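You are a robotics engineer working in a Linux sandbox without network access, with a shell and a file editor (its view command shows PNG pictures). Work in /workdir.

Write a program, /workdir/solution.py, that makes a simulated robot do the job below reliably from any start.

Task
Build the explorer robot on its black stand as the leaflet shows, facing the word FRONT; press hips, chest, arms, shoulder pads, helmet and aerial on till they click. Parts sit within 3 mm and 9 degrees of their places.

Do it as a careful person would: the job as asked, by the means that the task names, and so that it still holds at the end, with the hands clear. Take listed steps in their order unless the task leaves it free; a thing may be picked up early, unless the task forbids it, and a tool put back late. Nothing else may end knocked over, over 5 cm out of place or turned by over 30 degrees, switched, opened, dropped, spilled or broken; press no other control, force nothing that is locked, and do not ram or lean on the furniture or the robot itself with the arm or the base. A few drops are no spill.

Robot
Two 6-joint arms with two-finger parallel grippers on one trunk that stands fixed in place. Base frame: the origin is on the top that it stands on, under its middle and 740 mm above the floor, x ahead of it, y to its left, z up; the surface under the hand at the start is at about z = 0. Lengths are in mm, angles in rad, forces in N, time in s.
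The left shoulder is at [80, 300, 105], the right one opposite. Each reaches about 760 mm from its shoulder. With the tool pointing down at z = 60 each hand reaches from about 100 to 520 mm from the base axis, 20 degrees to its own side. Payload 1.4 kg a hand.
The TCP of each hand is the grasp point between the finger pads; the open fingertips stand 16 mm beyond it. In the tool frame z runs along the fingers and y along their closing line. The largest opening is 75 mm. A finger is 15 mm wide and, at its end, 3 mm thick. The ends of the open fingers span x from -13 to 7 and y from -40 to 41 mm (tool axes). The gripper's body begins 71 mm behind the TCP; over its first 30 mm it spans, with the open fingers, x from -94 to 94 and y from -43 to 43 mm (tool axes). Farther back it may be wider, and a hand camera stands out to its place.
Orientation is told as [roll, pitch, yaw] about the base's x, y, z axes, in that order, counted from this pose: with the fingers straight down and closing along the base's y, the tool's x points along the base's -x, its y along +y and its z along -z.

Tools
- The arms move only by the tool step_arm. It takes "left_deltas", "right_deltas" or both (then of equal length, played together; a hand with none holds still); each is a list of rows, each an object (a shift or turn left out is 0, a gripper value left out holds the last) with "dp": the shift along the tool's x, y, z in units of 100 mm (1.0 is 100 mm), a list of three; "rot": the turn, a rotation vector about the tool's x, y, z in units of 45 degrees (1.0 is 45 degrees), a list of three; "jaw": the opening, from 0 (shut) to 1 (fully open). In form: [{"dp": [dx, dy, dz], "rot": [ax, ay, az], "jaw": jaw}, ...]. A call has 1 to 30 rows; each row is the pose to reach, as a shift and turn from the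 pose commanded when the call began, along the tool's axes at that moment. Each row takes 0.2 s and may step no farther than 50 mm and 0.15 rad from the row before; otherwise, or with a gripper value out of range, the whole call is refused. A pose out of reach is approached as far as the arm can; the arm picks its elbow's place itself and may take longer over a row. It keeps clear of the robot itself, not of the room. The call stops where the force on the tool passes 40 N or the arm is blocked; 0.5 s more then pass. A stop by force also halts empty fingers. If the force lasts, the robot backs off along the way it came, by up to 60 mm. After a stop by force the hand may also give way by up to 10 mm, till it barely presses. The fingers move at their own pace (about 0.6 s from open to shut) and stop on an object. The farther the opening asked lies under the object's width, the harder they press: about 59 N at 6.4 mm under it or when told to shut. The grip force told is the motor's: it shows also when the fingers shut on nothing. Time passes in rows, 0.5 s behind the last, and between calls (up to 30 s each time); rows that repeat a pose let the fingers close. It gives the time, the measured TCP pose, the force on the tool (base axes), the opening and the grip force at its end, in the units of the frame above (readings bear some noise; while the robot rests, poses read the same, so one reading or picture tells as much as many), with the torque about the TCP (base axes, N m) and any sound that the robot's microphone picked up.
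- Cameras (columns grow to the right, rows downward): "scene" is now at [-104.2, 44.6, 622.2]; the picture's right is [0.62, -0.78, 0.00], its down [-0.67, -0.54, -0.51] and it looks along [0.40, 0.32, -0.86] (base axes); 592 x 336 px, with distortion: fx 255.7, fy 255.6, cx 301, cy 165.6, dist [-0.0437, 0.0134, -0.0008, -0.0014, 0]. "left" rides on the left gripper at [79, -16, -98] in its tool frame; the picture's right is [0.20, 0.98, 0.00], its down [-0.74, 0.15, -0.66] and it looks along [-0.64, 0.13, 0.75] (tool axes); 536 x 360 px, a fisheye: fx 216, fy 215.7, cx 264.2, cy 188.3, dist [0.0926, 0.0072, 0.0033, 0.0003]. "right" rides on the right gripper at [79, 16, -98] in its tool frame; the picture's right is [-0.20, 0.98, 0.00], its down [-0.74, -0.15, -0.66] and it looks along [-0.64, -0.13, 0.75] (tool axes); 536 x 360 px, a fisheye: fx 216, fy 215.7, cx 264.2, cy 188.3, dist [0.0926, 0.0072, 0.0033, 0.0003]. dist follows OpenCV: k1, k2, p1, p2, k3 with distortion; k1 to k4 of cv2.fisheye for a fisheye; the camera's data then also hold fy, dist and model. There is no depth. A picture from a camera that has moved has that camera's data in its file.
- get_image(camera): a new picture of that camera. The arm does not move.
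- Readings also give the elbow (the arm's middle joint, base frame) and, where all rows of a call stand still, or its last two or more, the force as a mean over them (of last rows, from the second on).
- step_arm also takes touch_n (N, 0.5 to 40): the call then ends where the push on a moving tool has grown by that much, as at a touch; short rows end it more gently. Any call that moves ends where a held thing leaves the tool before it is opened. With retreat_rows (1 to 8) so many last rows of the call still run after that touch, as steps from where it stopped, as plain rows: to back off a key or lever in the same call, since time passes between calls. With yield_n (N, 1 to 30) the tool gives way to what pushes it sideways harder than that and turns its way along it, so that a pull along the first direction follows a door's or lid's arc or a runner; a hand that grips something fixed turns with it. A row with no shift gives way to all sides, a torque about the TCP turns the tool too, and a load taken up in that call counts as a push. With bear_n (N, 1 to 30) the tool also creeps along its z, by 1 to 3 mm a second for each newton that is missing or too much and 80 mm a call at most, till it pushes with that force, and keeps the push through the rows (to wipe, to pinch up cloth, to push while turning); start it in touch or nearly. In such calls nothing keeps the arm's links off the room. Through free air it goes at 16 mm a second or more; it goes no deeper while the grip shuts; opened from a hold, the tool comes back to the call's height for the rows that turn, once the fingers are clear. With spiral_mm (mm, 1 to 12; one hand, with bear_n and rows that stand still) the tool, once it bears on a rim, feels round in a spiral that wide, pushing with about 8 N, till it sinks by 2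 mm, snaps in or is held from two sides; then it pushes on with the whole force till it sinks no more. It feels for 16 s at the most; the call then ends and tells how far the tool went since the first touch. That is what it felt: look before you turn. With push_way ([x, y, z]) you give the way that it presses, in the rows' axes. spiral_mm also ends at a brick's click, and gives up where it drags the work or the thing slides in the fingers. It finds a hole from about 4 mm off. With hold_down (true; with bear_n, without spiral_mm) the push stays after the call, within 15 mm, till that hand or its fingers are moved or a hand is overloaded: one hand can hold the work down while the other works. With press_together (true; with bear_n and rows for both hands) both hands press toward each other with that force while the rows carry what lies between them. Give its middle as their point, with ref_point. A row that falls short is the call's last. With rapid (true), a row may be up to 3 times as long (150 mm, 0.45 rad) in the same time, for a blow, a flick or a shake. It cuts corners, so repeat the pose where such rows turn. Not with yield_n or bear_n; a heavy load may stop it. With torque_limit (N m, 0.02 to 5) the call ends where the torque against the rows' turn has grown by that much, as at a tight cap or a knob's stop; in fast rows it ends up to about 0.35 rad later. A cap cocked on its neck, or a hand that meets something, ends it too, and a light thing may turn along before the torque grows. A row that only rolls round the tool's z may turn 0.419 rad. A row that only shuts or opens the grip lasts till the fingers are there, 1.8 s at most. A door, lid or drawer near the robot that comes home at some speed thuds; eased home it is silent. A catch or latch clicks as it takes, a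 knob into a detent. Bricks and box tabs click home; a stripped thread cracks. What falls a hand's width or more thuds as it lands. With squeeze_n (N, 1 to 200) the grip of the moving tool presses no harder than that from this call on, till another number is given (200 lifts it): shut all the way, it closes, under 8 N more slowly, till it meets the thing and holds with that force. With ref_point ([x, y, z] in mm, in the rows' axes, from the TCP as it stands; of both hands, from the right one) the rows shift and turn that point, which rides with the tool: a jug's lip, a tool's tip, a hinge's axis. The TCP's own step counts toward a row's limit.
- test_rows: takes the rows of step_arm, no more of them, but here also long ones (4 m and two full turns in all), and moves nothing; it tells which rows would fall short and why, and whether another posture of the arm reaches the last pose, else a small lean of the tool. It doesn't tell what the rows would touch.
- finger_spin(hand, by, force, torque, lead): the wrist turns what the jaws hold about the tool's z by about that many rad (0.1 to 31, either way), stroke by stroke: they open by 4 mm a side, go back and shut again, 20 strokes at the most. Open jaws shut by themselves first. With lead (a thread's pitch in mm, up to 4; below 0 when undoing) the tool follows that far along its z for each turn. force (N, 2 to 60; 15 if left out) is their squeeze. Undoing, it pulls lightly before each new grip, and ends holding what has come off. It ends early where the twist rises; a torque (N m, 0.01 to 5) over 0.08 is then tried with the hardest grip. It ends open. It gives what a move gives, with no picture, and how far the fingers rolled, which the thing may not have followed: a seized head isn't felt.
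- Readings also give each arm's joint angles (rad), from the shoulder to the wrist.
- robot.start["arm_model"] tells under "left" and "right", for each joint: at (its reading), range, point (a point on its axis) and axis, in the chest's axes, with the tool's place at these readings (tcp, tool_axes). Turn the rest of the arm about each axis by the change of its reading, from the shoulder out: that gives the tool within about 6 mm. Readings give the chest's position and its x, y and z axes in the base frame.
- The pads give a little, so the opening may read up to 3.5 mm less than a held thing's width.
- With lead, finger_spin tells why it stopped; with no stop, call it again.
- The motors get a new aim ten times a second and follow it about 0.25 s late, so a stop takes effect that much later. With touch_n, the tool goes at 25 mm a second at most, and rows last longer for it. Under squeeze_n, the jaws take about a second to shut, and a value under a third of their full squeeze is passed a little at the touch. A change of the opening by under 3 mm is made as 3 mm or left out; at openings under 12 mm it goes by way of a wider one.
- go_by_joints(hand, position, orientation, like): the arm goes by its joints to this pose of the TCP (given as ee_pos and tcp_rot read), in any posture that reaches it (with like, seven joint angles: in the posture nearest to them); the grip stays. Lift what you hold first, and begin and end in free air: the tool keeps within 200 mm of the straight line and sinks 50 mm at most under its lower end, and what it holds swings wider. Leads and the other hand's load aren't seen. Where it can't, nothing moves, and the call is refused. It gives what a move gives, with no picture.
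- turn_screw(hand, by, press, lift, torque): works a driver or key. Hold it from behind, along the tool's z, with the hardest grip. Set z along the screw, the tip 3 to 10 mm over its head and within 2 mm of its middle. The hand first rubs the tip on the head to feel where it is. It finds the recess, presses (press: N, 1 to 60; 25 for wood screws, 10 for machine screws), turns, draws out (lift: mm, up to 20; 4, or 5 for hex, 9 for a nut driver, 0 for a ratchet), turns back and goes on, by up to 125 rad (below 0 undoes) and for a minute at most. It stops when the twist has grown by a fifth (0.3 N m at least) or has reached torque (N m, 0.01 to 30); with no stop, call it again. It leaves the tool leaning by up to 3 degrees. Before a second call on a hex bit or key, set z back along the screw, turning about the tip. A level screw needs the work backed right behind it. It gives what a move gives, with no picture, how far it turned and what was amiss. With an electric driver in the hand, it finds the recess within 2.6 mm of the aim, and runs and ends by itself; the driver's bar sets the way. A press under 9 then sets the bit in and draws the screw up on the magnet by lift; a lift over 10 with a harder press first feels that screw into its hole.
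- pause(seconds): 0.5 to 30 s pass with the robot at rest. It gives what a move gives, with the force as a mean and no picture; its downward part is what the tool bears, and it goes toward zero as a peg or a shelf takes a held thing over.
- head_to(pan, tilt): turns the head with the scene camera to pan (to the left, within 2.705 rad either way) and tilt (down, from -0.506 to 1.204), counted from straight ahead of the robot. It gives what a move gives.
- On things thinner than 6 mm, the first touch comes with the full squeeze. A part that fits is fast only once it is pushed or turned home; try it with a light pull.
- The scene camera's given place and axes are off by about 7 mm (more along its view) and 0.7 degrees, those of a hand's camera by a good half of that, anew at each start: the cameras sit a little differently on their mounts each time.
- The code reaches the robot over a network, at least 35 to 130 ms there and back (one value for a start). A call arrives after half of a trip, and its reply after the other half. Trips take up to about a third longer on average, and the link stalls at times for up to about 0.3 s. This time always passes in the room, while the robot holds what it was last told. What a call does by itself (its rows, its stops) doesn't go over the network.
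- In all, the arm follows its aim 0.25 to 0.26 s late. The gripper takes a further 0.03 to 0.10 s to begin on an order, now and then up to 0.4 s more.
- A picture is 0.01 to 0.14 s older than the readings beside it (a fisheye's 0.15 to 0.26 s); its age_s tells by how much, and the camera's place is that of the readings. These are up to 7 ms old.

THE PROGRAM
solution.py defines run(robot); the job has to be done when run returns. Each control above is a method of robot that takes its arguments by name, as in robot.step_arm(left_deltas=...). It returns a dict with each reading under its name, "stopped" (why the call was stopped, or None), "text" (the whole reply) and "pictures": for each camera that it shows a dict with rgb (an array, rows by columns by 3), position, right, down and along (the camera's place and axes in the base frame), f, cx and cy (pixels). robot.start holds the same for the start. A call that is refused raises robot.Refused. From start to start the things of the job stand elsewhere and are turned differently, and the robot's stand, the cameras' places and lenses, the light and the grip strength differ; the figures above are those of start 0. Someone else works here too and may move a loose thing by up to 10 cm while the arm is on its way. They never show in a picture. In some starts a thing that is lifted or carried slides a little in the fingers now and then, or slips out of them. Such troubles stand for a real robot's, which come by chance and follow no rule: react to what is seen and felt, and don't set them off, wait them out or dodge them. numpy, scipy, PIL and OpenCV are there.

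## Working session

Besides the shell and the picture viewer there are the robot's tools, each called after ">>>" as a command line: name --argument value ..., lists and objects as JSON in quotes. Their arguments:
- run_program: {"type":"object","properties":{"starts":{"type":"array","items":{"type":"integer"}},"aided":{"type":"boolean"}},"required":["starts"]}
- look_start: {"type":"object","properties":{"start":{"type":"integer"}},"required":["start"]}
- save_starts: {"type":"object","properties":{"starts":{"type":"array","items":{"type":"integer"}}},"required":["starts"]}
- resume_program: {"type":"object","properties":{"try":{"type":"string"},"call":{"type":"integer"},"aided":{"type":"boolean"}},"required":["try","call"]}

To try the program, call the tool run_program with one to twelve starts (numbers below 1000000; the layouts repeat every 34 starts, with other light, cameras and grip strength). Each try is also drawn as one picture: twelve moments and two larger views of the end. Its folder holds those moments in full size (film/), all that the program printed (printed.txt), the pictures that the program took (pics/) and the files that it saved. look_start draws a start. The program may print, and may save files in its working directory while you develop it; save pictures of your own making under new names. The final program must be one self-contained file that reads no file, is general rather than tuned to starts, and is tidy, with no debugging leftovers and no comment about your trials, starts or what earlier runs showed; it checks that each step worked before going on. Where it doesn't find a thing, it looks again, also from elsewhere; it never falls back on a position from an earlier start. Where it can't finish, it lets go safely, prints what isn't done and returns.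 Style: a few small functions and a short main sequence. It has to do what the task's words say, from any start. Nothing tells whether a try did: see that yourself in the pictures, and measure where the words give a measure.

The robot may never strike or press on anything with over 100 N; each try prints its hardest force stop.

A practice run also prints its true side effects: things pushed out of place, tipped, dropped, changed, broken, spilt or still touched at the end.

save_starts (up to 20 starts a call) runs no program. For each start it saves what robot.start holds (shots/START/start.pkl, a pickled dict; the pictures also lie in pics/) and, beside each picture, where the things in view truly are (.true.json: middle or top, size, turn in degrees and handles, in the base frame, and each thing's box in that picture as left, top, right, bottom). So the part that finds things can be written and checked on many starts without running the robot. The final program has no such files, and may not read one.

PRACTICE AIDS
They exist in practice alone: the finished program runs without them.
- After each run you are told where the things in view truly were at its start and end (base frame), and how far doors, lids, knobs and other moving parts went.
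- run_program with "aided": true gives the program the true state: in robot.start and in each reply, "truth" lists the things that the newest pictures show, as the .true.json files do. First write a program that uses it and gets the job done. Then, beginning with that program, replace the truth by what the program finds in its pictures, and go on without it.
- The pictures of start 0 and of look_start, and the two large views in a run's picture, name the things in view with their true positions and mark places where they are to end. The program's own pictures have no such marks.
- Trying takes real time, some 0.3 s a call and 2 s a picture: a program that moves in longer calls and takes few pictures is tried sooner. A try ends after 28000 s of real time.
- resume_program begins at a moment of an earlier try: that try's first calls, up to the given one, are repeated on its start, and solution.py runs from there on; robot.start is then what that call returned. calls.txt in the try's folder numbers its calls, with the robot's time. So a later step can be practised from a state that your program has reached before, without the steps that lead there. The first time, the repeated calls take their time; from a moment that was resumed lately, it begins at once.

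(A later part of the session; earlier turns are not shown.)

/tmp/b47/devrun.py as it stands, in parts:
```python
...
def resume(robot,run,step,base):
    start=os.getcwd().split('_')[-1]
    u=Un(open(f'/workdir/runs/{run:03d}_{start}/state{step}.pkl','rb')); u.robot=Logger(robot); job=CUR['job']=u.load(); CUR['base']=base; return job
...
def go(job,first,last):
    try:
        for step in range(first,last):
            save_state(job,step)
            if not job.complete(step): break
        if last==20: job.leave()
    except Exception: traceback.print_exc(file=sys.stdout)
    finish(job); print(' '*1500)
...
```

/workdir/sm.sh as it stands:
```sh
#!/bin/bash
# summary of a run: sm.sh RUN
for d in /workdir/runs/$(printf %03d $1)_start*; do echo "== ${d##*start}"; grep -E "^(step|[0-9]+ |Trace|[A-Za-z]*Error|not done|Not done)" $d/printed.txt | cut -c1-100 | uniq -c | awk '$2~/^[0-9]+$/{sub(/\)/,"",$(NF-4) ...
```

```bash
cd /workdir && cat arm.py plan.py
```

```text
from scene import *

STIFFNESS = np.array([90, 90, 90, 10, 10, 10]) * 1e3
OPEN = 75.0
CRAMPED = 150  # nearer than this to its base, the arm may refuse to rise straight

class Trouble(Exception):
    """A step went wrong in a way that calls for a fresh look."""

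def friction(q):
    """How far each joint trails its command; it grows with the weight that the joint bears."""
    return np.array([.0035, .001, .002, .009, .009, .01]) + np.abs(weight_lever(q)) * [0, 4.6e-5, 4.4e-5, 7e-5, 7e-5, 0]

def between(A, B, step=8.0):
    """Poses on the straight way from A (left out) to B."""
    d = difference(B, A)
    n = int(max(np.linalg.norm(d[:3]) / step, np.linalg.norm(d[3:]) * 150 / step)) + 1
    return [shifted(A, d * k / n) for k in range(1, n + 1)]

def raised(q, height):
    """Joint angles with the tool brought up to a height, leaning as it must; near the arm's base it also moves outward."""
    out, gain = (fk(q)[:3, 3] - BASE) * [1, 1, 0], height - fk(q)[2, 3]
    goal = fk(q)[:3, 3] + gain * Z + unit(out) * np.clip(CRAMPED - np.linalg.norm(out), 0, gain)
    for _ in range(12 if gain > 0 else 0):
        J, e = jac(q), goal - fk(q)[:3, 3]
        free = np.diag(np.clip(np.minimum(q - LIMITS[:, 0], LIMITS[:, 1] - q) * 4 - .3, .01, 1))
        A = np.vstack([J[:3], J[3:] * 40]) @ free
        d = free @ np.linalg.solve(A.T @ A + 300 * np.eye(6), A.T @ np.r_[e * 40 / max(40, np.linalg.norm(e)), 0, 0, 0])
        q = np.clip(q + d, LIMITS[:, 0] + .05, LIMITS[:, 1] - .05)
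    return q

class Arm:
    """The left arm: moves in joint space with its friction allowed for, and knows from the mat where it truly is."""

    def __init__(self, robot):
        self.robot, self.mat, self.fix = robot, None, np.eye(4)
        self.snaps, self.pops, self.shunned, self.balked = 0, 0, [], False
        self.read(robot.start)
        self.cal = Calibration(inv(read_pose(robot.start)) @ Picture(robot.start["pictures"]["left"]).told)
        self.opening, self.side, self.sag = OPEN, np.zeros(6), np.array([0, 0, .005, -.002, 0, 0])
        self.take_over()

    def listen(self, reply):
        """Counts the clicks of joints that go home, and the pops of those that come apart."""
        heard = reply.get("heard") or ""
        self.snaps, self.pops = self.snaps + heard.count("snap"), self.pops + heard.count("pop")
        return reply

    def read(self, reply):
        self.reply, self.q, self.width = self.listen(reply), ik(read_pose(reply)), reply["left_width"]
        if np.isnan(self.q).any():
            self.q = np.delete(reply["left_joint angles"], 2)

    def take_over(self):
        """Makes the present pose the commanded one, so that later rows count from a known pose."""
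        self.aim = self.q.copy()
        T = fk(self.aim)
        with suppress(self.robot.Refused):
            self.read(self.robot.go_by_joints(hand="left", position=T[:3, 3].tolist(),
                                              orientation=Rot.from_matrix(T[:3, :3] @ DOWN).as_euler("xyz").tolist()))

    def send(self, aims, opening=None, **how):
        """Commands joint angles, one row each."""
        rows = [self.aim]
        for aim in aims:
            aim, last = np.clip(aim, LIMITS[:, 0] + .003, LIMITS[:, 1] - .003), rows[-1]
            for n in range(1, 99):
                poses = [fk(last + (aim - last) * k / n) for k in range(n + 1)]
                steps = np.array([difference(a, b) for a, b in zip(poses, poses[1:])])
                gentle = min(aim[2], last[2]) > .65 or abs(aim[2] - last[2]) < .035 * n
                if gentle and np.linalg.norm(steps[:, :3], axis=1).max() < 48 and np.linalg.norm(steps[:, 3:], axis=1).max() < .145:
                    break
            rows += [last + (aim - last) * k / n for k in range(1, n + 1)]
        self.opening = self.opening if opening is None else float(np.clip(opening, 0, OPEN))
        for first in range(1, len(rows), 30):
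            part = rows[first:first + 30]
            deltas = [inv(fk(self.aim)) @ fk(q) for q in part]
            self.read(self.robot.step_arm(left_deltas=[
                {"dp": (D[:3, 3] / 100).tolist(), "rot": (rotvec(D) * 4 / np.pi).tolist(), "jaw": self.opening / OPEN} for D in deltas], **how))
            self.aim = part[-1]
            self.balked = "would meet" in self.reply["text"]
            why = self.reply["stopped"] or ("reach" in self.reply["text"] and "a pose was out of reach")
            if why:
                self.take_over()
                raise Trouble(why)

    def follow(self, path, opening=None, rest=2, driven=1):
        """Runs through joint angles, the command of each driven joint ahead of it by the friction."""
        aims, last = [], self.q
        for q in path:
            self.side = np.clip(self.side + (q - last) / .002, -1, 1)
            aims.append(q + self.side * friction(q) * driven - self.sag); last = q
        self.send(aims + aims[-1:] * rest, opening)

    def tool(self, q=None):
        return self.fix @ self.cal.tool(self.q if q is None else q, self.side * .01)

    def joints(self, T):
        return self.cal.joints(inv(self.fix) @ T, self.side * .01)

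    def slide(self, T, step=8.0, **how):
        """Moves the tool straight to T."""
        path = [self.joints(U) for U in between(self.tool(), T, step)]
        if min(margin(q) for q in path) <= 0:
            raise Trouble("a straight move is out of reach")
        self.follow(path, **how)

    def reach(self, T):
        """Moves the tool straight to T, and makes up for what the fingertips are then off."""
        self.slide(T)
        for _ in range(2):
            short = apply(T, FINGERTIP) - apply(self.tool(), FINGERTIP)
            note("   short", short)
            if not 2 < np.linalg.norm(short * [1, 1, 1.5]) < 10:
                break
            self.steer(FINGERTIP, [short / 2, short])

    def creep(self, T):
        """Moves the tool straight to T; then the base and the shoulder make up for what the fingertips are off."""
        self.slide(lifted(T, 4), 6)
        J = self.cal.trunk()[:3, :3] @ jac(self.q, FINGERTIP)[:3] * [1, 1, 0, 0, 0, 0]
        self.inch(lambda: np.linalg.pinv(J) @ (apply(T, FINGERTIP) - apply(self.tool(), FINGERTIP)))

    def inch(self, lacking):
        """Works the joints through their friction, little by little, till they have turned by what lacking() tells."""
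        for _ in range(7):
            short = lacking()
            way = np.sign(short) * (np.abs(short) > .003)
            if not way.any():
                return
            slip = np.clip(.6 * friction(self.q) - way * (self.aim - self.slack()), 0, .008)
            self.send([self.aim + way * (np.minimum(np.abs(short), .012) + slip)] * 3)

    def strays(self):
        """Whether the arm, in free air, stands farther from its command than friction explains."""
        return self.q[2] > .55 and (np.abs(self.slack() - self.aim) - friction(self.q)).max() > .03

    def rise(self, height, step=8.0):
        """Lifts the tool straight up; where the arm cannot do so, it leans as it must."""
        T = lifted(self.tool(), height)
        if margin(self.joints(T)) > .02 and np.hypot(*(fk(self.q)[:3, 3] - BASE)[:2]) > CRAMPED:
            return self.slide(T, step)
        self.follow([raised(self.q, fk(self.q)[2, 3] + height * k / 4) for k in range(1, 5)])

    def slack(self):
        """The command under which every joint stays where it is, in the middle of its friction."""
        return self.q - self.sag

    def steer(self, point, shifts):
        """Carries a point of the tool through small shifts, by the shoulder and two wrist joints alone."""
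        driven = np.array([0, 1, 0, 1, 1, 0])
        J = self.cal.trunk()[:3, :3] @ jac(self.q, point)[:3] * driven
        self.follow(self.q + np.array(shifts) @ np.linalg.pinv(J).T, driven=driven)

    def outward(self):
        """The level direction from the arm's base to its hand."""
        return unit((self.tool()[:3, 3] - apply(self.cal.trunk(), BASE)) * [1, 1, 0])

    def push(self, base, point, force):
        """Commands the arm beyond base by as much as it takes to bear on a point with this force."""
        self.send([base + jac(self.q, point)[:3].T @ (force @ self.cal.trunk()[:3, :3]) / STIFFNESS] * 2)

    def jaw(self, opening, squeeze=200):
        """Moves the fingers with the joints slack; a stretched arm keeps its command, as a new one would move it."""
        self.send([self.slack() if self.q[2] > 1 else self.aim] * (2 if squeeze > 50 else 10), opening, squeeze_n=squeeze)

    def dislike(self, poses):
        """A cost for tool poses like those that have just gone wrong."""
        return sum((4 * np.exp(-(((poses - T) * [6, 6, 6, .03]) ** 2).sum((1, 2)) / 4) for T in self.shunned), np.zeros(len(poses)))

    def holds(self):
        return self.reply["left_gripper_force"] > 15 and self.width > self.opening + 1.5

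    def snap(self):
        """A picture with the arm's state."""
        pic = Picture(self.listen(self.robot.get_image(camera="left"))["pictures"]["left"])
        pic.q, pic.push, pic.width, pic.grid = self.q, self.side * .01, self.width, None
        return pic

    def expect(self, pic):
        return self.cal.camera(pic.q, self.cal.terms(pic.q, pic.push))[0]

    def set_pose(self, pic, C):
        pic.pose, pic.tool = C, C @ inv(self.cal.mount())
        pic.blockers = [(gripper(round(pic.width) + 1), pic.tool)]
        tint(pic, self.mat_colour)

    def calibrate(self, pics):
        """Learns the arm's errors from a round of pictures, the surest first. Gives those whose pose the grid told."""
        seed = max(pics, key=lambda pic: len(ridges(pic)[0]))
        self.mat = find_mat(seed, self.expect(seed))
        self.mat_colour = np.median(np.vstack([pic.rgb[matmask(pic) > 0] for pic in pics]), 0)
        left, done = list(pics), []
        while left:
            for pic in left:
                pic.grid = pic.grid or grid_pose(pic, self.expect(pic), self.mat)
            options = [(unwrap(self.cal, pic, self.mat), pic) for pic in left if pic.grid and (done or pic is seed)]
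            options = [(lead, C, pic) for (C, misfit, lead), pic in options if misfit < 100]
            if not options:
                break
            _, C, pic = max(options, key=lambda o: o[0])
            pic.pose = C
            self.cal.learn(pic.q, pic.push, C, pic.grid[1])
            left.remove(pic); done.append(pic)
        self.fit_fingers(pics)
        for pic in done:
            self.set_pose(pic, pic.pose)
        return done

    def look(self):
        """A picture whose pose is taken from the mat's grid where that shows, which also improves the calibration."""
        pic = self.snap()
        C = self.expect(pic)
        pic.grid = grid_pose(pic, C, self.mat)
        if pic.grid:
            U, misfit, lead = unwrap(self.cal, pic, self.mat)
            pic.info = misfit, lead
            if misfit < 150 and lead > 15:
                cov = pic.grid[1]
                C = shifted(U, cov @ np.linalg.solve(cov + 4 * NOISE, difference(C, U)))
                self.cal.learn(pic.q, pic.push, U, cov)
        self.set_pose(pic, C)
        self.fix = pic.tool @ inv(self.cal.tool(pic.q, pic.push))
        return pic

    def fit_fingers(self, pics):
        """Finds where the camera truly sits on the hand from the fingers in its pictures."""
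        views = []
        for pic in pics:
            view = copy.copy(pic); view.pose, view.blockers, view.tints = self.cal.mount0, (), None
            view.own = Shape(*finger_solids(max(pic.width, .1), 4)); views.append(view)
        T = np.eye(4)
        for span in (12, 4):
            T = search(views[0].own, T, views, np.eye(6)[:3], [span] * 3)
        T, share, _ = refine(views[0].own, T, views, np.diag([.01] * 3 + [3e5] * 3))
        self.cal.pin_mount(inv(T) @ self.cal.mount0)
        return share
from arm import *


def distance(a, A, b, B, far):
    """The gap between two shapes, told up to far."""
    if np.linalg.norm(apply(A, a.middle) - apply(B, b.middle)) > a.radius + b.radius + far:
        return far
    for one, T, two, U in ((a, A, b, B), (b, B, a, A)):
        dots = apply(inv(U) @ T, one.dots)
        dots = dots[((dots > two.low - far) & (dots < two.high + far)).all(1)]
        if len(dots):
            far = min(far, two.gap(np.eye(4), dots).min())
    return far

def clearance(arm, q, width, obstacles, held=None, far=8.0, floor=0.0):
    """How near the arm at these joint angles, and what it holds (shape, pose in the tool), come to the table and the obstacles.

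    From parts that are high up on the figure, all but the fingers have to keep some millimetres more."""
    T = arm.tool(q)
    balls, radii = links(q)
    balls = apply(arm.cal.trunk(), balls)
    bodies = lambda spare: [(gripper(round(width), spare), T), (wrist(spare), T)] + ([(held[0], T @ held[1])] if held else [])
    gap = min(far, *[apply(U, shape.points)[:, 2].min() + floor for shape, U in bodies(0)])
    for other, V in obstacles:
        spare = 6 if V[2, 3] > 70 else 0
        if other is not BODY and (np.linalg.norm(balls - apply(V, other.middle), axis=1) - radii).min() < other.radius + far + spare:
            gap = min(gap, (other.gap(V, balls) - radii).min() - spare)
        for shape, U in bodies(spare):
            gap = min(gap, distance(shape, U, other, V, max(gap, 0)))
        if gap < 0:
            break
    return gap

def route(arm, goal, width, obstacles, held=None):
    """Corners of a free way in joint space from where the arm is to goal, or None."""
    ends = [(arm.tool(q), clearance(arm, q, width, obstacles, held, 20)) for q in (arm.q, goal)]

    def free(a, b):
        n = int(np.abs(b - a) @ SWEEP / 12.5) + 1
        for k in np.random.default_rng(0).permutation(n) + .5:
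            q = a + (b - a) * k / n
            need = min([room] + [gap - 3 + caution * np.linalg.norm(difference(arm.tool(q), T) * [1, 1, 1, 100, 100, 100]) for T, gap in ends])
            if (need < room or k % 2 < 1) and clearance(arm, q, width, obstacles, held, need + .1) < need:
                return False
        return True

    rng = np.random.default_rng(1)
    about = lambda q, spread: np.clip(q + rng.normal(0, spread, 6), LIMITS[:, 0] + .06, LIMITS[:, 1] - .06)
    for (room, caution), attempt in itertools.product(((20, .15), (11, .05)), range(100)):
        height = (0, 90, 130, 180, 240, 300, 360)[attempt] if attempt < 7 else rng.uniform(100, 380)
        way = [arm.q, raised(arm.q, height), raised(goal, height), goal]
        if attempt >= 7 and attempt % 3 == 0:
            way[1:3] = way[1:2] * rng.integers(2) + [about((way[1] + way[2]) / 2, .25)] + way[2:3] * rng.integers(2)
        elif attempt >= 7 and attempt % 3 == 1:
            way[2:3] = raised(beside := about(goal, .08), height), beside
        elif attempt >= 7:
            way[1:2] = (beside := about(arm.q, .08)), raised(beside, height)
        if all(free(a, b) for a, b in zip(way, way[1:])):
            for k in range(len(way) - 2, 0, -1):
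                if free(way[k - 1], way[k + 1]):
                    del way[k]
            return way[1:]

class Grasp:
    """The tool's pose in a part's frame."""

    def __init__(self, kind, G, width, drawback):
        self.kind, self.G, self.width, self.drawback = kind, G, width, drawback

    @cached_property
    def fits(self):
        """Whether the hand keeps clear of the rest of the part; a flag's cloth may be turned aside a little."""
        near = lambda shape: distance(shape, self.G, self.kind.shape, np.eye(4), 5)
        shut, ajar = (self.width + extra for extra in ((6, 16) if self.kind is FLAG else (1, 10)))
        return near(gripper(round(shut))) > -.2 and near(gripper(round(ajar))) > 2.5 and near(WRIST) > 4

@lru_cache(None)
def grasps(kind):
    found = []
    for point, axis, width, drawback in kind.grips:
        for y in (axis, -axis)[:1 if kind.round else 2]:
            for lean in np.radians(range(0, 360, 4)):
                z = turn(y * lean) @ (X if y[2] else -Z)
                for depth, cost in ((3, 0), (8, 1), (11.5, 5)):
                    G = pose(np.array([np.cross(y, z), y, z]).T, point - z * depth)
                    rise = max(0, 2.5 - apply(G, gripper(20).points[:16])[:, 2].min())
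                    rise *= rise < 12 and z[2] < -.2
                    found.append(Grasp(kind, lifted(G, rise), width, drawback + cost + rise / 5))
    return found

def comfort(arm, poses):
    """How awkward each of these tool poses is for the arm and its camera."""
    q, up = ik(inv(arm.cal.trunk()) @ poses) - arm.cal.x[:6], poses[:, 2]
    lowest = (up[:, :3] @ np.vstack([gripper(20).points[:16], WRIST.points[:8]]).T).min(1) + up[:, 3]
    lean, room = np.degrees(np.arctan2(-up[:, 0], -up[:, 2])), margin(q)
    cost = ((lean - 30) / 20) ** 2 + 6 * np.abs(up[:, 1]) + 3 * np.maximum(0, 1 - room / .3) + 6 * np.maximum(0, q[:, 2] - 2.4)
    cost += np.maximum(0, 55 - up @ LENS[:, 3]) / 10 + (q[:, 5] / 1.6) ** 2 + 2 * np.maximum(0, 2.5 - lowest)
    possible = (room > .06) & (lowest > 0) & (up[:, 2] < -.2) & (np.abs(up[:, 1]) < .5) & (up[:, 0] < .8)
    return np.where(possible, cost + arm.dislike(poses), np.inf)

def way_out(arm, T, width, obstacles, need, length=40):
    """A pose to which the open hand can draw back straight from T, or None."""
    back = -T[:3, 2]
    for way in (back, unit(back + [0, 0, 1]), np.array([0, 0, 1.]), unit(back * [1, 1, .2])):
        end = pose(p=way * length) @ T
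        path = [arm.joints(U) for U in between(T, end, 14)]
        if all(margin(q) > .04 and clearance(arm, q, width, obstacles, far=need + .1, floor=2) > need for q in path):
            return end

def way_clear(arm, obstacles):
    """Joint angles a short way off, in the direction in which the hand gets clear of things best."""
    J = jac(arm.q) * np.array([1, 1, 1, 60, 60, 60])[:, None]
    ways = unit(np.random.default_rng(0).normal(size=(120, 6)) * [1, 1, 1, .3, .3, .3]) * 35
    ends = np.clip(arm.q + ways @ J @ np.linalg.inv(J.T @ J + 100 * np.eye(6)), LIMITS[:, 0] + .04, LIMITS[:, 1] - .04)
    return max(ends, key=lambda end: sum(clearance(arm, q, arm.width, obstacles, far=15) for q in np.linspace(arm.q, end, 5)[1:]))
```

```bash
cd /workdir && cat bench.py kin.py; sed -n 272,300p job.py
```

```text
from plan import *

def about_base(azimuth, radius, z, pitch, twist=0, roll=0):
    return pose(tool(azimuth, pitch, roll) @ rz(np.radians(twist)), rz(np.radians(azimuth)) @ [radius, 0, 0] + [60, 300, z])

# Tool poses about the arm's base from which its camera sees the whole work area.
SURVEY = np.array([(8, 290, 185, 14, 0, 0), (-12, 250, 185, 12, 10, 0), (-38, 240, 185, 12, -10, 8), (-62, 300, 170, 10, 15, -8),
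                   (-72, 190, 140, 0, 0, 0), (-45, 140, 130, 0, -20, 0), (-5, 150, 135, 0, -30, 10), (28, 250, 180, 12, -25, 0),
                   (34, 400, 180, 20, -30, -10), (22, 480, 195, 34, 0, 0), (6, 440, 200, 30, 15, 8), (-20, 360, 205, 22, 45, 0)])

@dataclass
class Seat:
    """A part's place on the thing that takes it."""
    kind: Kind
    support: Thing
    offset: tuple
    entry: float
    click: bool
    facing: Thing
    yaw: float = 0.0

    def turned(self, step):
        """This seat; for the flag, whose rod fits any way round, then also turned more and more, by so many degrees."""
        return [replace(self, yaw=np.radians(a)) for a in (sorted(range(-180, 180, step), key=abs) if self.kind is FLAG else [0])]

    def at(self, height=0.0):
        """The part's pose so high above its place; within the play of its peg it faces as the stand does."""
        T = self.support.pose @ pose(p=self.offset)
        return lifted(T @ pose(rz(np.clip(difference(self.facing.pose, T)[5], -.07, .07) + self.yaw)), height)

    def height_of(self, thing):
        """How high above this place a thing is that has started on its peg or in its hole; else None."""
        x, y, z = apply(inv(self.at()) @ thing.pose, self.kind.mouth) - self.kind.mouth
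        return z if thing.kind is self.kind and thing.upright and np.hypot(x, y) < 5 and -15 < z < self.entry - 3 else None

class Bench:
    """What stands where, and the arm's ways between it."""

    def __init__(self, robot):
        self.arm, self.dice = Arm(robot), np.random.default_rng(0)
        self.things, self.built, self.held, self.in_hand, self.stale = [], [], None, None, False

    def all(self, kind):
        return [t for t in self.things if t.kind is kind]

    def loose(self):
        return [t for t in self.things if t.kind.grips and t not in self.built and t is not self.held]

    def on_table(self, thing):
        return apply(thing.pose, thing.shape.points)[:, 2].min() < 2.5

    def seat(self):
        """The place of the next part, or of the last when all are on."""
        kind, support, *fit = STEPS[min(len(self.built), len(STEPS) - 1)]
        stand = self.all(STAND)[0]
        return Seat(kind, stand if support is None else self.built[support], *fit, stand)

    def bearing(self, point):
        """Azimuth (degrees) and distance of a point from the arm's base."""
        x, y, _ = apply(inv(self.arm.cal.trunk()), point) - BASE
        return np.degrees(np.arctan2(y, x)), np.hypot(x, y)

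    def obstacles(self, *but):
        things = [(t.shape, t.pose) for t in self.things if t not in but and t is not self.held]
        trunk = self.arm.cal.trunk()
        return things + [(OTHER_HAND, trunk @ read_pose(self.arm.reply, "right")), (BODY, trunk)]

    def near(self, thing, pics):
        return in_the_way(self.obstacles(thing), thing.shape, thing.pose, pics)

    def way(self, T, opening=None):
        """Corners of a free way to a tool pose, or None."""
        arm, load = self.arm, self.held and (self.held.shape, self.in_hand)
        arm.fix = np.eye(4)
        return route(arm, arm.joints(T), max(arm.width, opening or 0), self.obstacles(), load) if margin(arm.joints(T)) > 0 else None

    def travel(self, T, opening=None):
        arm, way = self.arm, self.way(T, opening)
        if way is None:
            raise Trouble("no free way")
        path = []
        for a, b in zip([arm.q] + way, way):
            n = int(np.abs(b - a) @ SWEEP / 45) + 1
            path += [a + (b - a) * k / n for k in range(1, n + 1)]
        arm.follow(path, opening)
        if arm.strays():
            note("  STRAYS", arm.q - arm.aim)
            arm.take_over()
            arm.follow(way[-1:])

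    def look(self):
        """A picture; where it shows bare table in a thing's place, the bench is marked for a new survey."""
        pic = self.arm.look()
        for thing in self.loose():
            uv, _, _, area = pixels_over(pic, thing.shape, thing.pose, 200)
            if len(uv) * area > 200 and np.median(likeness(sample(pic.tints, uv)[:, None], np.array([MAT, WOOD]), 1).max(1)) > .6:
                note("  gone?", thing.kind.name, len(uv) * area)
                self.stale = True
        return pic

    def first_survey(self):
        """Calibrates the arm on the mat, and finds the things."""
        arm, pics = self.arm, []
        arm.follow([raised(arm.q, height) for height in (140, 160, 180)], rest=0)
        for k, place in enumerate(SURVEY):
            with suppress(Trouble):
                arm.follow([ik(about_base(*place))], (50, 25, 8, 35, 75)[k % 5])
                pics.append(arm.snap())
        self.take_stock(arm.calibrate(pics), False)

    def survey(self, pics, anew=None):
        """Looks over the work area again, from other places than before, adding to these pictures. One kind may be sought anew."""
        arm, places = self.arm, SURVEY + np.eye(6)[0] * sum(self.bearing(stand.middle)[0] + 8 for stand in self.all(STAND))
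        nearer = lambda place: np.linalg.norm(about_base(*place)[:3, 3] - arm.tool()[:3, 3])
        for place in np.roll(places, -np.argmin([nearer(place) for place in places]), 0):
            for _ in range(12):
                T = arm.cal.trunk() @ about_base(*place + self.dice.uniform(-1, 1, 6) * [10, 50, 25, 8, 25, 10])
                q = arm.joints(T)
                if margin(q) > .05 and clearance(arm, q, OPEN, self.obstacles(), far=31) > 30:
                    with suppress(Trouble):
                        self.travel(T, self.dice.choice([5, 40, OPEN]))
                        pics.append(arm.look())
                    break
        self.things = [t for t in self.things if t.kind is not anew or t in self.built]
        self.take_stock(pics, True)

    def take_stock(self, pics, fallen, doubted=()):
        """Keeps the things that the pictures still show in their places (all but the doubted, if some are), and looks for the others."""
        if not pics:
            raise Trouble("there is no free place to look from")
        self.stale, was, stood = False, self.things, [t.pose for t in self.all(STAND)]
        self.things = list(self.built)
        scene = Scene(pics, self.obstacles())
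        for thing in was:
            if thing not in self.built and thing not in doubted and (doubted or thing.kind is LEAFLET or scene.confirms(thing, was)):
                self.things.append(scene.add(thing))
        self.things += [] if self.all(STAND) else scene.find([STAND], 80, 6) or [t for t in was if t.kind is STAND]
        if not self.all(STAND):
            return
        stand, seat = self.all(STAND)[0], self.seat()
        if stood:
            self.carry_along(stand, stood[0])
        self.things += [] if self.all(LEAFLET) else scene.find_leaflet(stand)
        if fallen and not doubted and seat.kind in self.missing():
            self.things += scene.find_among(seat.kind, [seat.at(height) for height in np.arange(0, seat.entry, 3)])
        self.things += scene.find([kind for kind in self.missing() if kind not in (LEAFLET, FLAG, LANTERN)], fallen=fallen)
        for rack, kind in itertools.product(self.all(RACK), [kind for kind in (FLAG, LANTERN) if kind in self.missing()]):
            self.things += scene.find_among(kind, [rack.pose @ pose(p=hole) for hole in RACK_HOLES])
        if fallen:
            self.things += scene.find([kind for kind in self.missing() if kind.grips], 16, 12, True)
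        for thing in self.loose():
            if thing.upright and thing not in was:
                period = 2 * np.pi / thing.kind.turns
                thing.pose = thing.pose @ pose(rz(period * np.rint(difference(stand.pose, thing.pose)[5] / period)))
        note("found", len(self.things), "missing", [kind.name for kind in self.missing()], [(t.kind.name, *t.pose[:2, 3].round().tolist(), t.pose[2, :3].round(1).tolist()) for t in self.things if fallen and t not in was])

    def carry_along(self, stand, stood):
        """If the stand has been moved from where it stood, what is built on it has gone with it."""
        stand.pose = stand.pose @ pose(rz(np.pi * (stand.pose[:3, 0] @ stood[:3, 0] < 0)))
        if np.linalg.norm(difference(stand.pose, stood) * [1, 1, 1, 50, 50, 50]) > 5:
            for thing in self.built:
                thing.pose = stand.pose @ inv(stood) @ thing.pose

    def missing(self):
        kinds = [STAND, LEAFLET, RACK] + [step[0] for step in STEPS]
        for thing in self.things:
            kinds.remove(thing.kind)
        return kinds
import copy
import itertools
from collections import namedtuple
from contextlib import suppress
from dataclasses import dataclass, replace
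from functools import cached_property, lru_cache, partial

import cv2
import numpy as np
from scipy.spatial import ConvexHull
from scipy.spatial.transform import Rotation as Rot

# ---------------------------------------------------------------- poses and the left arm's kinematics

X, Y, Z = np.eye(3)
DOWN = np.diag([-1.0, 1.0, -1.0])
BASE, HAND = np.array([60.0, 300, 105]), np.array([-44, 0, -166.25])
SWEEP = np.array([500, 500, 400, 250, 200, 120])  # about how far the hand moves for a radian of each joint
# The elbow is kept off its full stretch, where the arm does not follow its rows.
LIMITS = np.array([[-2.583, 3.019], [-1.536, 2.059], [0.42, 3.054], [-1.536, 1.536], [0.035, 3.107], [-2.059, 2.059]])


def note(*words):
    print(*[np.round(w, 2) if isinstance(w, (float, np.ndarray)) else w for w in words])


def rx(a):
    c, s = np.cos(a), np.sin(a)
    return np.array([[1, 0, 0], [0, c, -s], [0, s, c]])


def ry(a):
    c, s = np.cos(a), np.sin(a)
    return np.array([[c, 0, s], [0, 1, 0], [-s, 0, c]])


def rz(a):
    c, s = np.cos(a), np.sin(a)
    return np.array([[c, -s, 0], [s, c, 0], [0, 0, 1]])


def pose(R=np.eye(3), p=(0, 0, 0)):
    T = np.eye(4)
    T[:3, :3], T[:3, 3] = R, p
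    return T


def inv(T):
    return pose(T[:3, :3].T, -T[:3, :3].T @ T[:3, 3])


def apply(T, points):
    return points @ T[:3, :3].T + T[:3, 3]


def unit(v):
    return v / np.linalg.norm(v, axis=-1, keepdims=True)


def turn(w):
    return Rot.from_rotvec(w).as_matrix()


def rotvec(T):
    return Rot.from_matrix(T[:3, :3]).as_rotvec()


def difference(A, B):
    """The shift and the rotation vector that lead from pose B to pose A."""
    return np.r_[A[:3, 3] - B[:3, 3], rotvec(A[:3, :3] @ B[:3, :3].T)]


def shifted(T, d):
    return pose(turn(d[3:]) @ T[:3, :3], T[:3, 3] + d[:3])


def moved(T, d, pivot):
    return pose(p=pivot + d[:3]) @ pose(turn(d[3:])) @ pose(p=-pivot) @ T


def lifted(T, height):
    return pose(p=(0, 0, height)) @ T


def tool(yaw, lean, roll=0):
    """The tool's axes when it heads towards yaw and leans outward from pointing down (degrees)."""
    return rz(np.radians(yaw)) @ ry(-np.radians(lean)) @ rx(np.radians(roll)) @ DOWN


def chain(q):
    """The tool's pose, and a point and the axis of each joint."""
    A = rz(-q[0])
    shoulder = BASE + A @ [20, 0, 0]
    elbow = shoulder + A @ ry(q[1]) @ [0, 0, 264]
    wrist = elbow + A @ ry(q[1] + q[2] - np.pi / 2) @ [245, 0, 60]
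    B = A @ ry(q[1] + q[2] + q[3] - np.pi)
    knuckle = wrist + B @ [0, 0, -74]
    C = B @ rx(q[4] - np.pi / 2) @ rz(q[5])
    return (pose(C @ DOWN, knuckle + C @ HAND), np.array([BASE, shoulder, elbow, wrist, knuckle, knuckle]),
            np.array([-Z, A[:, 1], A[:, 1], A[:, 1], B[:, 0], C[:, 2]]))


def fk(q):
    return chain(q)[0]


def jac(q, point=np.zeros(3)):
    """How a point of the tool shifts, and the tool turns, with each joint."""
    T, points, axes = chain(q)
    return np.vstack([np.cross(axes, apply(T, point) - points).T, axes.T])


def links(q):
    """Middles and radii of balls that hold the elbow, the forearm and the wrist motors."""
    _, points, axes = chain(q)
    forearm = points[3] - np.outer(np.linspace(0, 245, 9), rz(-q[0]) @ ry(q[1] + q[2] - np.pi / 2) @ X)
    return np.vstack([forearm, points[2], points[4], points[4] + 58 * axes[4]]), np.array([42, 40, 38, 38, 38, 40, 45, 55, 58, 58, 42, 42])


def weight_lever(q):
    """The lever of the hand's weight about each joint."""
    return -jac(q, np.array([-40, 0, -110]))[2]


def ik(T):
    """Joint angles for a tool pose, or for a list of them; not a number where it is out of reach."""
    C = T[..., :3, :3] @ DOWN
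    x, y, z = (T[..., :3, 3] - C @ HAND - BASE).T
    yaw, rows = np.arctan2(y, x), np.moveaxis(C, (-2, -1), (0, 1))
    ahead, side = np.cos(yaw) * rows[0] + np.sin(yaw) * rows[1], np.cos(yaw) * rows[1] - np.sin(yaw) * rows[0]
    pitch, forearm = np.arctan2(ahead[2], rows[2, 2]), np.hypot(245, 60)
    out, up = np.hypot(x, y) + 74 * np.sin(pitch) - 20, z + 74 * np.cos(pitch)
    with np.errstate(invalid="ignore"):
        bend = np.arccos((out ** 2 + up ** 2 - 264 ** 2 - forearm ** 2) / (2 * 264 * forearm))
    shoulder = np.arctan2(out, up) - np.arctan2(forearm * np.sin(bend), 264 + forearm * np.cos(bend))
    elbow = bend + np.arctan2(60, 245)
    return np.array([-yaw, shoulder, elbow, pitch + np.pi - shoulder - elbow, np.arccos(np.clip(side[2], -1, 1)), np.arctan2(side[0], side[1])]).T


def margin(q):
    """How far the joints keep from their stops; below zero where they cannot take these angles."""
    return np.fmax(np.minimum(q - LIMITS[:, 0], LIMITS[:, 1] - q).min(-1), -1)


def read_pose(reply, hand="left"):
    return pose(Rot.from_euler("xyz", reply[f"{hand}_tcp_rot"]).as_matrix() @ DOWN, reply[f"{hand}_ee_pos"])
            raise Trouble("the figure is not where it was")
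        for part in parts:
            part.pose = moved(part.pose, difference(T, place) @ LEVEL.T @ LEVEL, place[:3, 3])
        self.arm.fix = lifted(self.arm.fix, place[2, 3] - T[2, 3])
        note("  S", share, count, difference(T, place)[[0, 1, 2, 5]] * [1, 1, 1, 57], "at", self.level(seat) - [0, 0, seat.entry],
             "rot", rotvec(inv(seat.at()) @ self.arm.tool() @ self.in_hand) * 57)

    def engage(self, seat, ahead, aside):
        """Sets the held part down just short of its place and slides it outward till it drops in. Tells if it did."""
        arm, kind, entry, out = self.arm, seat.kind, seat.entry, self.arm.outward()
        side, sunk = np.cross(Z, out), lambda: entry - self.level(seat)[2]
        start = lambda: pose(p=(ahead - 3) * out + aside * side) @ seat.at(entry) @ kind.lean
        arm.slide(lifted(start(), 6) @ inv(self.in_hand), 5)
        self.sight(seat)
        point = apply(self.in_hand, kind.mouth)
        landing = apply(start(), kind.mouth) - apply(arm.tool(), point)
        arm.steer(point, landing + np.vstack([np.linspace(3 * Z, -5 * Z, 5), np.linspace(0 * out, 7.5 * out, 13) - 6.5 * Z]))
        first = self.level(seat) - [0, 0, entry]
        arm.steer(point, np.outer(np.sin(np.arange(1, 9) * np.pi / 3), 2 * side) - np.linspace(3 * Z, min(9, entry + 1 - sunk()) * Z, 8))
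        note("  engaged", first, self.level(seat) - [0, 0, entry], np.array(arm.reply["left_wrist_force"]))
        if sunk() > 4:
            self.sight(seat, False)
        return sunk() > 4

    def thread(self, seat):
        """Carries the held part to its peg or hole and gets it started there."""
        self.lift()
        G = inv(self.in_hand)
        self.travel(seat.at(seat.entry + self.headroom(seat, G)) @ seat.kind.lean @ G)
```

```bash
cd /workdir && cat dryall.sh dshow.sh; cat dry.py | head -80; ./sm.sh 60 | tail -40
```

```text
#!/bin/bash
# dry planner on the given RUN:start list; output in /tmp/dry
export OMP_NUM_THREADS=1 OPENBLAS_NUM_THREADS=1
printf '%s\n' "$@" | xargs -P2 -I{} bash -c '( time python3 /workdir/t99.py {} ) > /tmp/dry/{}.txt 2>&1'
for s in "$@"; do echo "== $s"; grep -E "^ +([0-9]+ |FAIL)|real|Error|line " /tmp/dry/$s.txt | cut -c1-120 | sed 's/  */ /g; s/up \[0. 0. 1.\] //'; done
== 56
0:26 1:46 2:65 3:85 4:104 5:121 6:144 
    step 7: stopped in row 6 (left hand): the held thing left the tool; the commanded pose is now the me

    step 7: the helmet is not where it was x9

== 57
0:26 
    step 1: the boot or a part near it is not where it was
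1:76 2:96 3:115 4:135 5:152 6:173 7:323 8:340 9:376 10:458 
    step 11: stopped in row 6 (left hand): the held thing left the tool; the commanded pose is now the m
11:541 12:565 13:590 14:609 15:629 16:647 17:671 18:707 19:725 
== 58
0:26 1:46 2:76 3:95 4:114 5:132 6:151 7:280 8:299 
    step 9: the chest has shifted in the hand
9:371 10:413 11:461 12:485 13:526 14:547 15:568 16:588 17:612 18:649 19:668 
== 59
0:26 1:45 2:63 3:81 4:102 5:119 
    step 6: the thigh or a part near it is not where it was
6:169 7:349 8:367 9:394 10:422 11:470 12:495 13:520 14:540 15:561 16:579 17:605 18:647 19:667 
== 60
0:26 1:46 2:64 3:83 4:101 5:118 6:139 
    step 7: a straight move is out of reach
7:194 8:214 9:255 10:340 11:390 12:416 
    step 13: a pose was out of reach x10

== 66
0:26 1:46 2:77 3:95 4:115 5:133 6:151 
    step 7: a straight move is out of reach

    step 7: the hips or a part near it is not where it was
7:315 8:335 9:360 10:441 11:488 12:512 13:557 14:588 15:609 16:629 17:655 18:678 19:695 cat: dry.py: No such file or directory
```

```bash
cd /workdir && cat t99.py; cat > solution.py <<'E'
import sys; sys.path.insert(0,'/workdir')
from devrun import *
def run(robot):
    job=resume(robot,60,12,416); job.arm.balked=False
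    go(job,12,14)
E
(./dryall.sh 52:13 > /tmp/d13.txt 2>&1 &)
```

```text
"""dry planner from the state 0 of a run: t99.py RUN:start [step]"""
from st import *
import t10
from t10 import Dry
t10.V='-v' in sys.argv
def poke_cost(job,thing):
    arm, corner = job.arm, np.array([FINGER[0][2], 0, FINGER[0][0]])
    top = thing.pose @ pose(p=thing.shape.high * Z)
    for h in (0,180,90,270):
        poses = np.array([top @ pose(tool(h, lean)) @ pose(p=-corner) for lean in range(0, 73, 6)])
        c=comfort(arm, poses) + comfort(arm, lifted(poses, 25))
        print('    poke',h,c.round(1),[round(clearance(arm, arm.joints(lifted(T, 15)), 16, job.obstacles()),1) if k<np.inf else None for T,k in zip(poses,c)])
if __name__=='__main__':
    run,start=map(int,sys.argv[1].split(':')); first=int(sys.argv[2]) if len(sys.argv)>2 and sys.argv[2]!='-v' else 0
    job=state(run,start,first); job.__class__=Dry
    if os.environ.get('OFF'):
        d=float(os.environ['OFF'])-job.arm.cal.x[3]; job.arm.cal.x[3]+=d; job.arm.cal.x[18]+=300*d
    print('stand',job.all(STAND)[0].pose[:3,3],job.bearing(job.all(STAND)[0].middle)); listing(job)
    for step in range(first,20):
        try:
            job.build()

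        except Trouble as e:
            print('  FAIL',step,repr(e)); s=job.seat(); t=[t for t in job.loose() if t.kind is s.kind][0]; t.pose=s.at(); job.built.append(t)
```

>>> resume_program --try "060_start60" --call 416 --aided true

```text
start 60: the program ran to its end; ended at 1012 s after 60 calls; force stops 0; side effects: none; picture: runs/064_start60/film.png
truly, at the start (base frame, mm): purple boot middle [478.0, 363.0, 8.0], turned -111.0 degrees; white shin middle [375.0, 340.0, 22.0], turned -126.0 degrees; grey thigh middle [579.0, 320.0, 18.0], turned -119.0 degrees; purple boot middle [255.0, 226.0, 8.0], turned -131.0 degrees; white shin middle [330.0, 153.0, 22.0], turned -168.0 degrees; grey thigh middle [391.0, 115.0, 18.0], turned -120.0 degrees; black waist middle [438.0, 417.0, 8.0], turned -153.0 degrees; blue air tank middle [342.0, 38.0, 23.0], turned -143.0 degrees; blue air tank middle [188.0, 33.0, 23.0], turned -151.0 degrees; grey backpack middle [265.0, 93.0, 11.0], turned -111.0 degrees; flag middle [236.0, -78.0, 47.0], turned -135.0 degrees; yellow lantern middle [202.0, -21.0, 33.0], turned -135.0 degrees; white hip block middle [393.0, 478.0, 25.0], turned -140.0 degrees; purple chest middle [638.0, 376.0, 29.0], turned -133.0 degrees; white arm middle [589.0, 568.0, 38.0], turned -137.0 degrees; white arm middle [128.0, 70.0, 38.0], turned -99.0 degrees
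truly, at the end (base frame, mm): purple boot middle [441.0, 268.0, 24.0], turned -136.0 degrees; white shin middle [445.0, 263.0, 54.0], turned -135.0 degrees; grey thigh middle [416.0, 233.0, 94.0], turned 135.0 degrees; purple boot middle [411.0, 238.0, 24.0], turned -135.0 degrees; white shin middle [416.0, 234.0, 54.0], turned -135.0 degrees; grey thigh middle [446.0, 262.0, 94.0], turned -135.0 degrees; black waist middle [431.0, 248.0, 140.0], turned -135.0 degrees; blue air tank middle [342.0, 38.0, 23.0], turned -143.0 degrees; blue air tank middle [188.0, 33.0, 23.0], turned -151.0 degrees; grey backpack middle [454.0, 225.0, 172.0], turned -136.0 degrees; flag middle [236.0, -78.0, 47.0], turned -135.0 degrees; yellow lantern middle [202.0, -21.0, 33.0], turned -135.0 degrees; white hip block middle [430.0, 249.0, 137.0], turned -135.0 degrees; purple chest middle [439.0, 239.0, 178.0], turned -136.0 degrees; white arm middle [451.0, 297.0, 154.0], turned -135.0 degrees; white arm middle [381.0, 228.0, 154.0], turned -135.0 degrees
 S 0.25 125.0 [-0.04  0.23  0.1   0.74] at [-1.34 -0.76 -9.13] rot [-2.71 -1.39  0.1 ]
  down [ 0.3  -0.08  1.52] [ 1.7 -0.9  2.3] rot [0.24 0.01 0.08]
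  press 24 [-4.7 -6.5 18.8] 6 0
  mounted 0.37 [ 0.27 -0.09  0.36 -0.02  0.05 -1.38]
13 backpack (call 457) wall 573 cpu 27
  plan 3.8608556 w 59 lean 20.0
  seen backpack 0.43 [ 0.01 -0.14 -0.   -0.   -0.    0.03]
   short [ 2.57  0.7  -0.75]
   short [ 0.55  1.16 -0.6 ]
  gripped -0.9 share 0.47 in hand [-0.3   0.13 -0.05  0.54  0.06 -0.04]
  H 0.38 200.0
  S 0.23 261.5 [ 0.71  0.04  0.14 -0.57] at [-0.45 -3.07 18.63] rot [-0.36  0.02  0.06]
  H 0.45 150.2
  S 0.24 278.2 [-0.25 -0.1  -0.   -0.27] at [ 1.27 -3.49  2.76] rot [-0.54 -0.48 -0.13]
  engaged [-0.49  0.2  -2.18] [ -0.21  -1.01 -11.15] [-1.4  0.4 -0.2]
  H 0.28 61.0
  S 0.27 320.0 [-0.08  0.13  0.15  0.15] at [  0.07  -0.61 -11.33] rot [-2.33 -2.17 -0.2 ]
  down [ 1.05 -0.38 -0.06] [ 2.  -0.2  0.9] rot [ 0.07 -0.32  0.03]
  mounted 0.45 [-0.14 -0.13 -0.43  0.09 -0.05  0.07]
```

```bash
cd /workdir && cat /tmp/d13.txt; cat /tmp/dry/52:13.txt | cut -c1-200; cat t10.py
```

```text
stand [426.512 243.069   0.   ] (np.float64(-7.388228918194256), np.float64(358.64723198374986))
   stand [427. 243.   0.] up [-0. -0.  1.] yaw -133 az/r -7 358
   leaflet [619.  79.  -0.] up [-0. -0.  1.] yaw -126 az/r -21 590
   shoulder pad [119. 199.  -0.] up [-0. -0.  1.] yaw -161 az/r -60 102
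   shoulder pad [249.  61.   0.] up [-0. -0.  1.] yaw -137 az/r -52 289
   boot [351. 303.   0.] up [-0. -0.  1.] yaw -143 az/r 3 279
   boot [409. 360.   0.] up [-0. -0.  1.] yaw -116 az/r 12 342
   shin [507. 345.   0.] up [-0.  0.  1.] yaw -148 az/r 7 441
   shin [347. 173.   0.] up [-0. -0.  1.] yaw -127 az/r -22 299
   thigh [401. 121.   0.] up [0. 0. 1.] yaw -143 az/r -27 372
   waist [544. 415.   0.] up [-0.  0.  1.] yaw -132 az/r 14 492
   backpack [294. 116.   0.] up [0. 0. 1.] yaw -104 az/r -37 283
   tank [315.  60.   0.] up [0. 0. 1.] yaw -141 az/r -43 335
   tank [242. 136.   0.] up [0. 0. 1.] yaw -129 az/r -41 231
   thigh [588. 289.   0.] up [ 0. -0.  1.] yaw -125 az/r 0 519
   left arm [117.  83.  -0.] up [0. 0. 1.] yaw -157 az/r -81 191
   hips [439. 507.   0.] up [0. 0. 1.] yaw -147 az/r 30 431
   rack [226. -52.  -0.] up [-0.  0.  1.] yaw 46 az/r -65 374
   aerial [791. 367.   0.] up [-0.  0.  1.] yaw -123 az/r 5 727
   chest [636. 386.   0.] up [-0.  0.  1.] yaw -123 az/r 8 584
   helmet [707. 473.  -0.] up [ 0. -0.  1.] yaw 27 az/r 15 665
   right arm [606. 473.   0.] up [-0. -0.  1.] yaw -137 az/r 20 570
   flag [249. -75.   4.] up [-0.1  0.   1. ] yaw -134 az/r -66 410
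   lantern [202. -30.   4.] up [0. 0. 1.] yaw -138 az/r -67 345
   6 drag helmet r 666 cost 5.5 tilt 0.08 w -4 tip z 38
   6 move helmet [312. 416.] up [0. 0. 1.] cost 1.1 w 32 lean 28 28
   9 drag aerial r 727 cost 7.3 tilt -0.70 w 5 tip z 18
   9 move aerial [459. 427.] up [0. 0. 1.] cost 9.0 w 16 lean 44 44
   10 move left arm [457. 556.] up [0. 0. 1.] cost 1.0 w 35 lean 28 28
  FAIL 12 Trouble('the shoulder pad cannot be brought to its place')
   17 aerial cost 8.5 w 16 lean 44 at [ 6. -0. 20.] rel 0 yaw 46
     flag turn 0 rel -150 cost 3.8 [ 1. -1. 79.]

real	0m49.243s
user	0m48.242s
sys	0m0.880s
from off import *
import glob
lean=lambda T:round(np.degrees(np.arctan2(-T[2,0],-T[2,2])))
class Dry(Job):
    def move(s,thing,goal,rest):
        p=s.plan_move(thing,goal); print('  ',len(s.built),'move',thing.kind.name,goal[:2,3].round(),'up',goal[2,:3].round(1),'cost %.1f'%p.cost,'w',p.width,'lean',lean(thing.pose@p.first),lean(goal@p.last)); thing.pose=rest
    def drag(s,thing):
        p=s.pinch(thing,25)
        print('  ',len(s.built),'drag',thing.kind.name,'r %.0f'%s.radius(thing),'cost %.1f tilt %.2f w %.0f'%(p.cost,(thing.pose@p.first)[2,1],p.opening-20),'tip z %.0f'%apply(thing.pose@p.first,[1,0,14.7])[2]); thing.pose=thing.pose@p.last@inv(p.first)
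    def nudge(s,start,end,goal):
        print('  ',len(s.built),'nudge',apply(inv(s.all(LEAFLET)[0].pose)@start,FINGERTIP).round(),'lean',lean(start)); s.nudged=True; s.all(LEAFLET)[0].pose=goal
    def mount(s,thing,seat):
        b=s.plan_mount(thing,seat); T=seat.at()@b.last
        if b.cost>8 or V: print('  ',len(s.built),seat.kind.name,'cost %.1f'%b.cost,'w',b.width,'lean',lean(T),'at',b.last[:3,3].round(),'rel',b.ending,'yaw',round(np.degrees(np.arctan2(T[1,1],T[0,1]))-90))
        if thing.kind is FLAG:
            seat=next(w for w in seat.turned(3) if s.release(thing,w,b.last,b.width)); thing.pose=seat.at()
            print('     flag turn %.0f'%np.degrees(seat.yaw),'rel %.0f'%np.degrees(np.arctan2(b.last[0,1],b.last[1,1])),'cost %.1f'%b.cost,b.last[:3,3].round())
            if abs(seat.yaw)>.09: return
        thing.pose=seat.at(); s.built.append(thing)
def dry(n):
    f=f'/workdir/dry{n}.pkl'
    if not os.path.exists(f):
        arm,pics=load_survey(n); job=Job.__new__(Job); job.arm=arm; job.things=[]; job.built=[]; job.held=None; job.dice=np.random.default_rng(0)
        job.take_stock(arm.calibrate(pics),False); Pk(open(f,'wb')).dump(job)
    job=Un(open(f,'rb')).load(); job.__class__=Dry; job.arm.reply={'right_tcp_rot':[0,0,0],'right_ee_pos':[299,-241,126]}; job.arm.shunned=[]; return job
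V='-v' in sys.argv
if __name__=='__main__':
  for n in [int(a) for a in sys.argv[1:] if a!='-v']:
    job=dry(n); print('start',n); t0=time.time()
    for step in range(20):
        try: job.build()
        except Trouble as e: print('  FAIL',step,repr(e)); break
    print('  t %.0f'%(time.time()-t0),flush=True)
```

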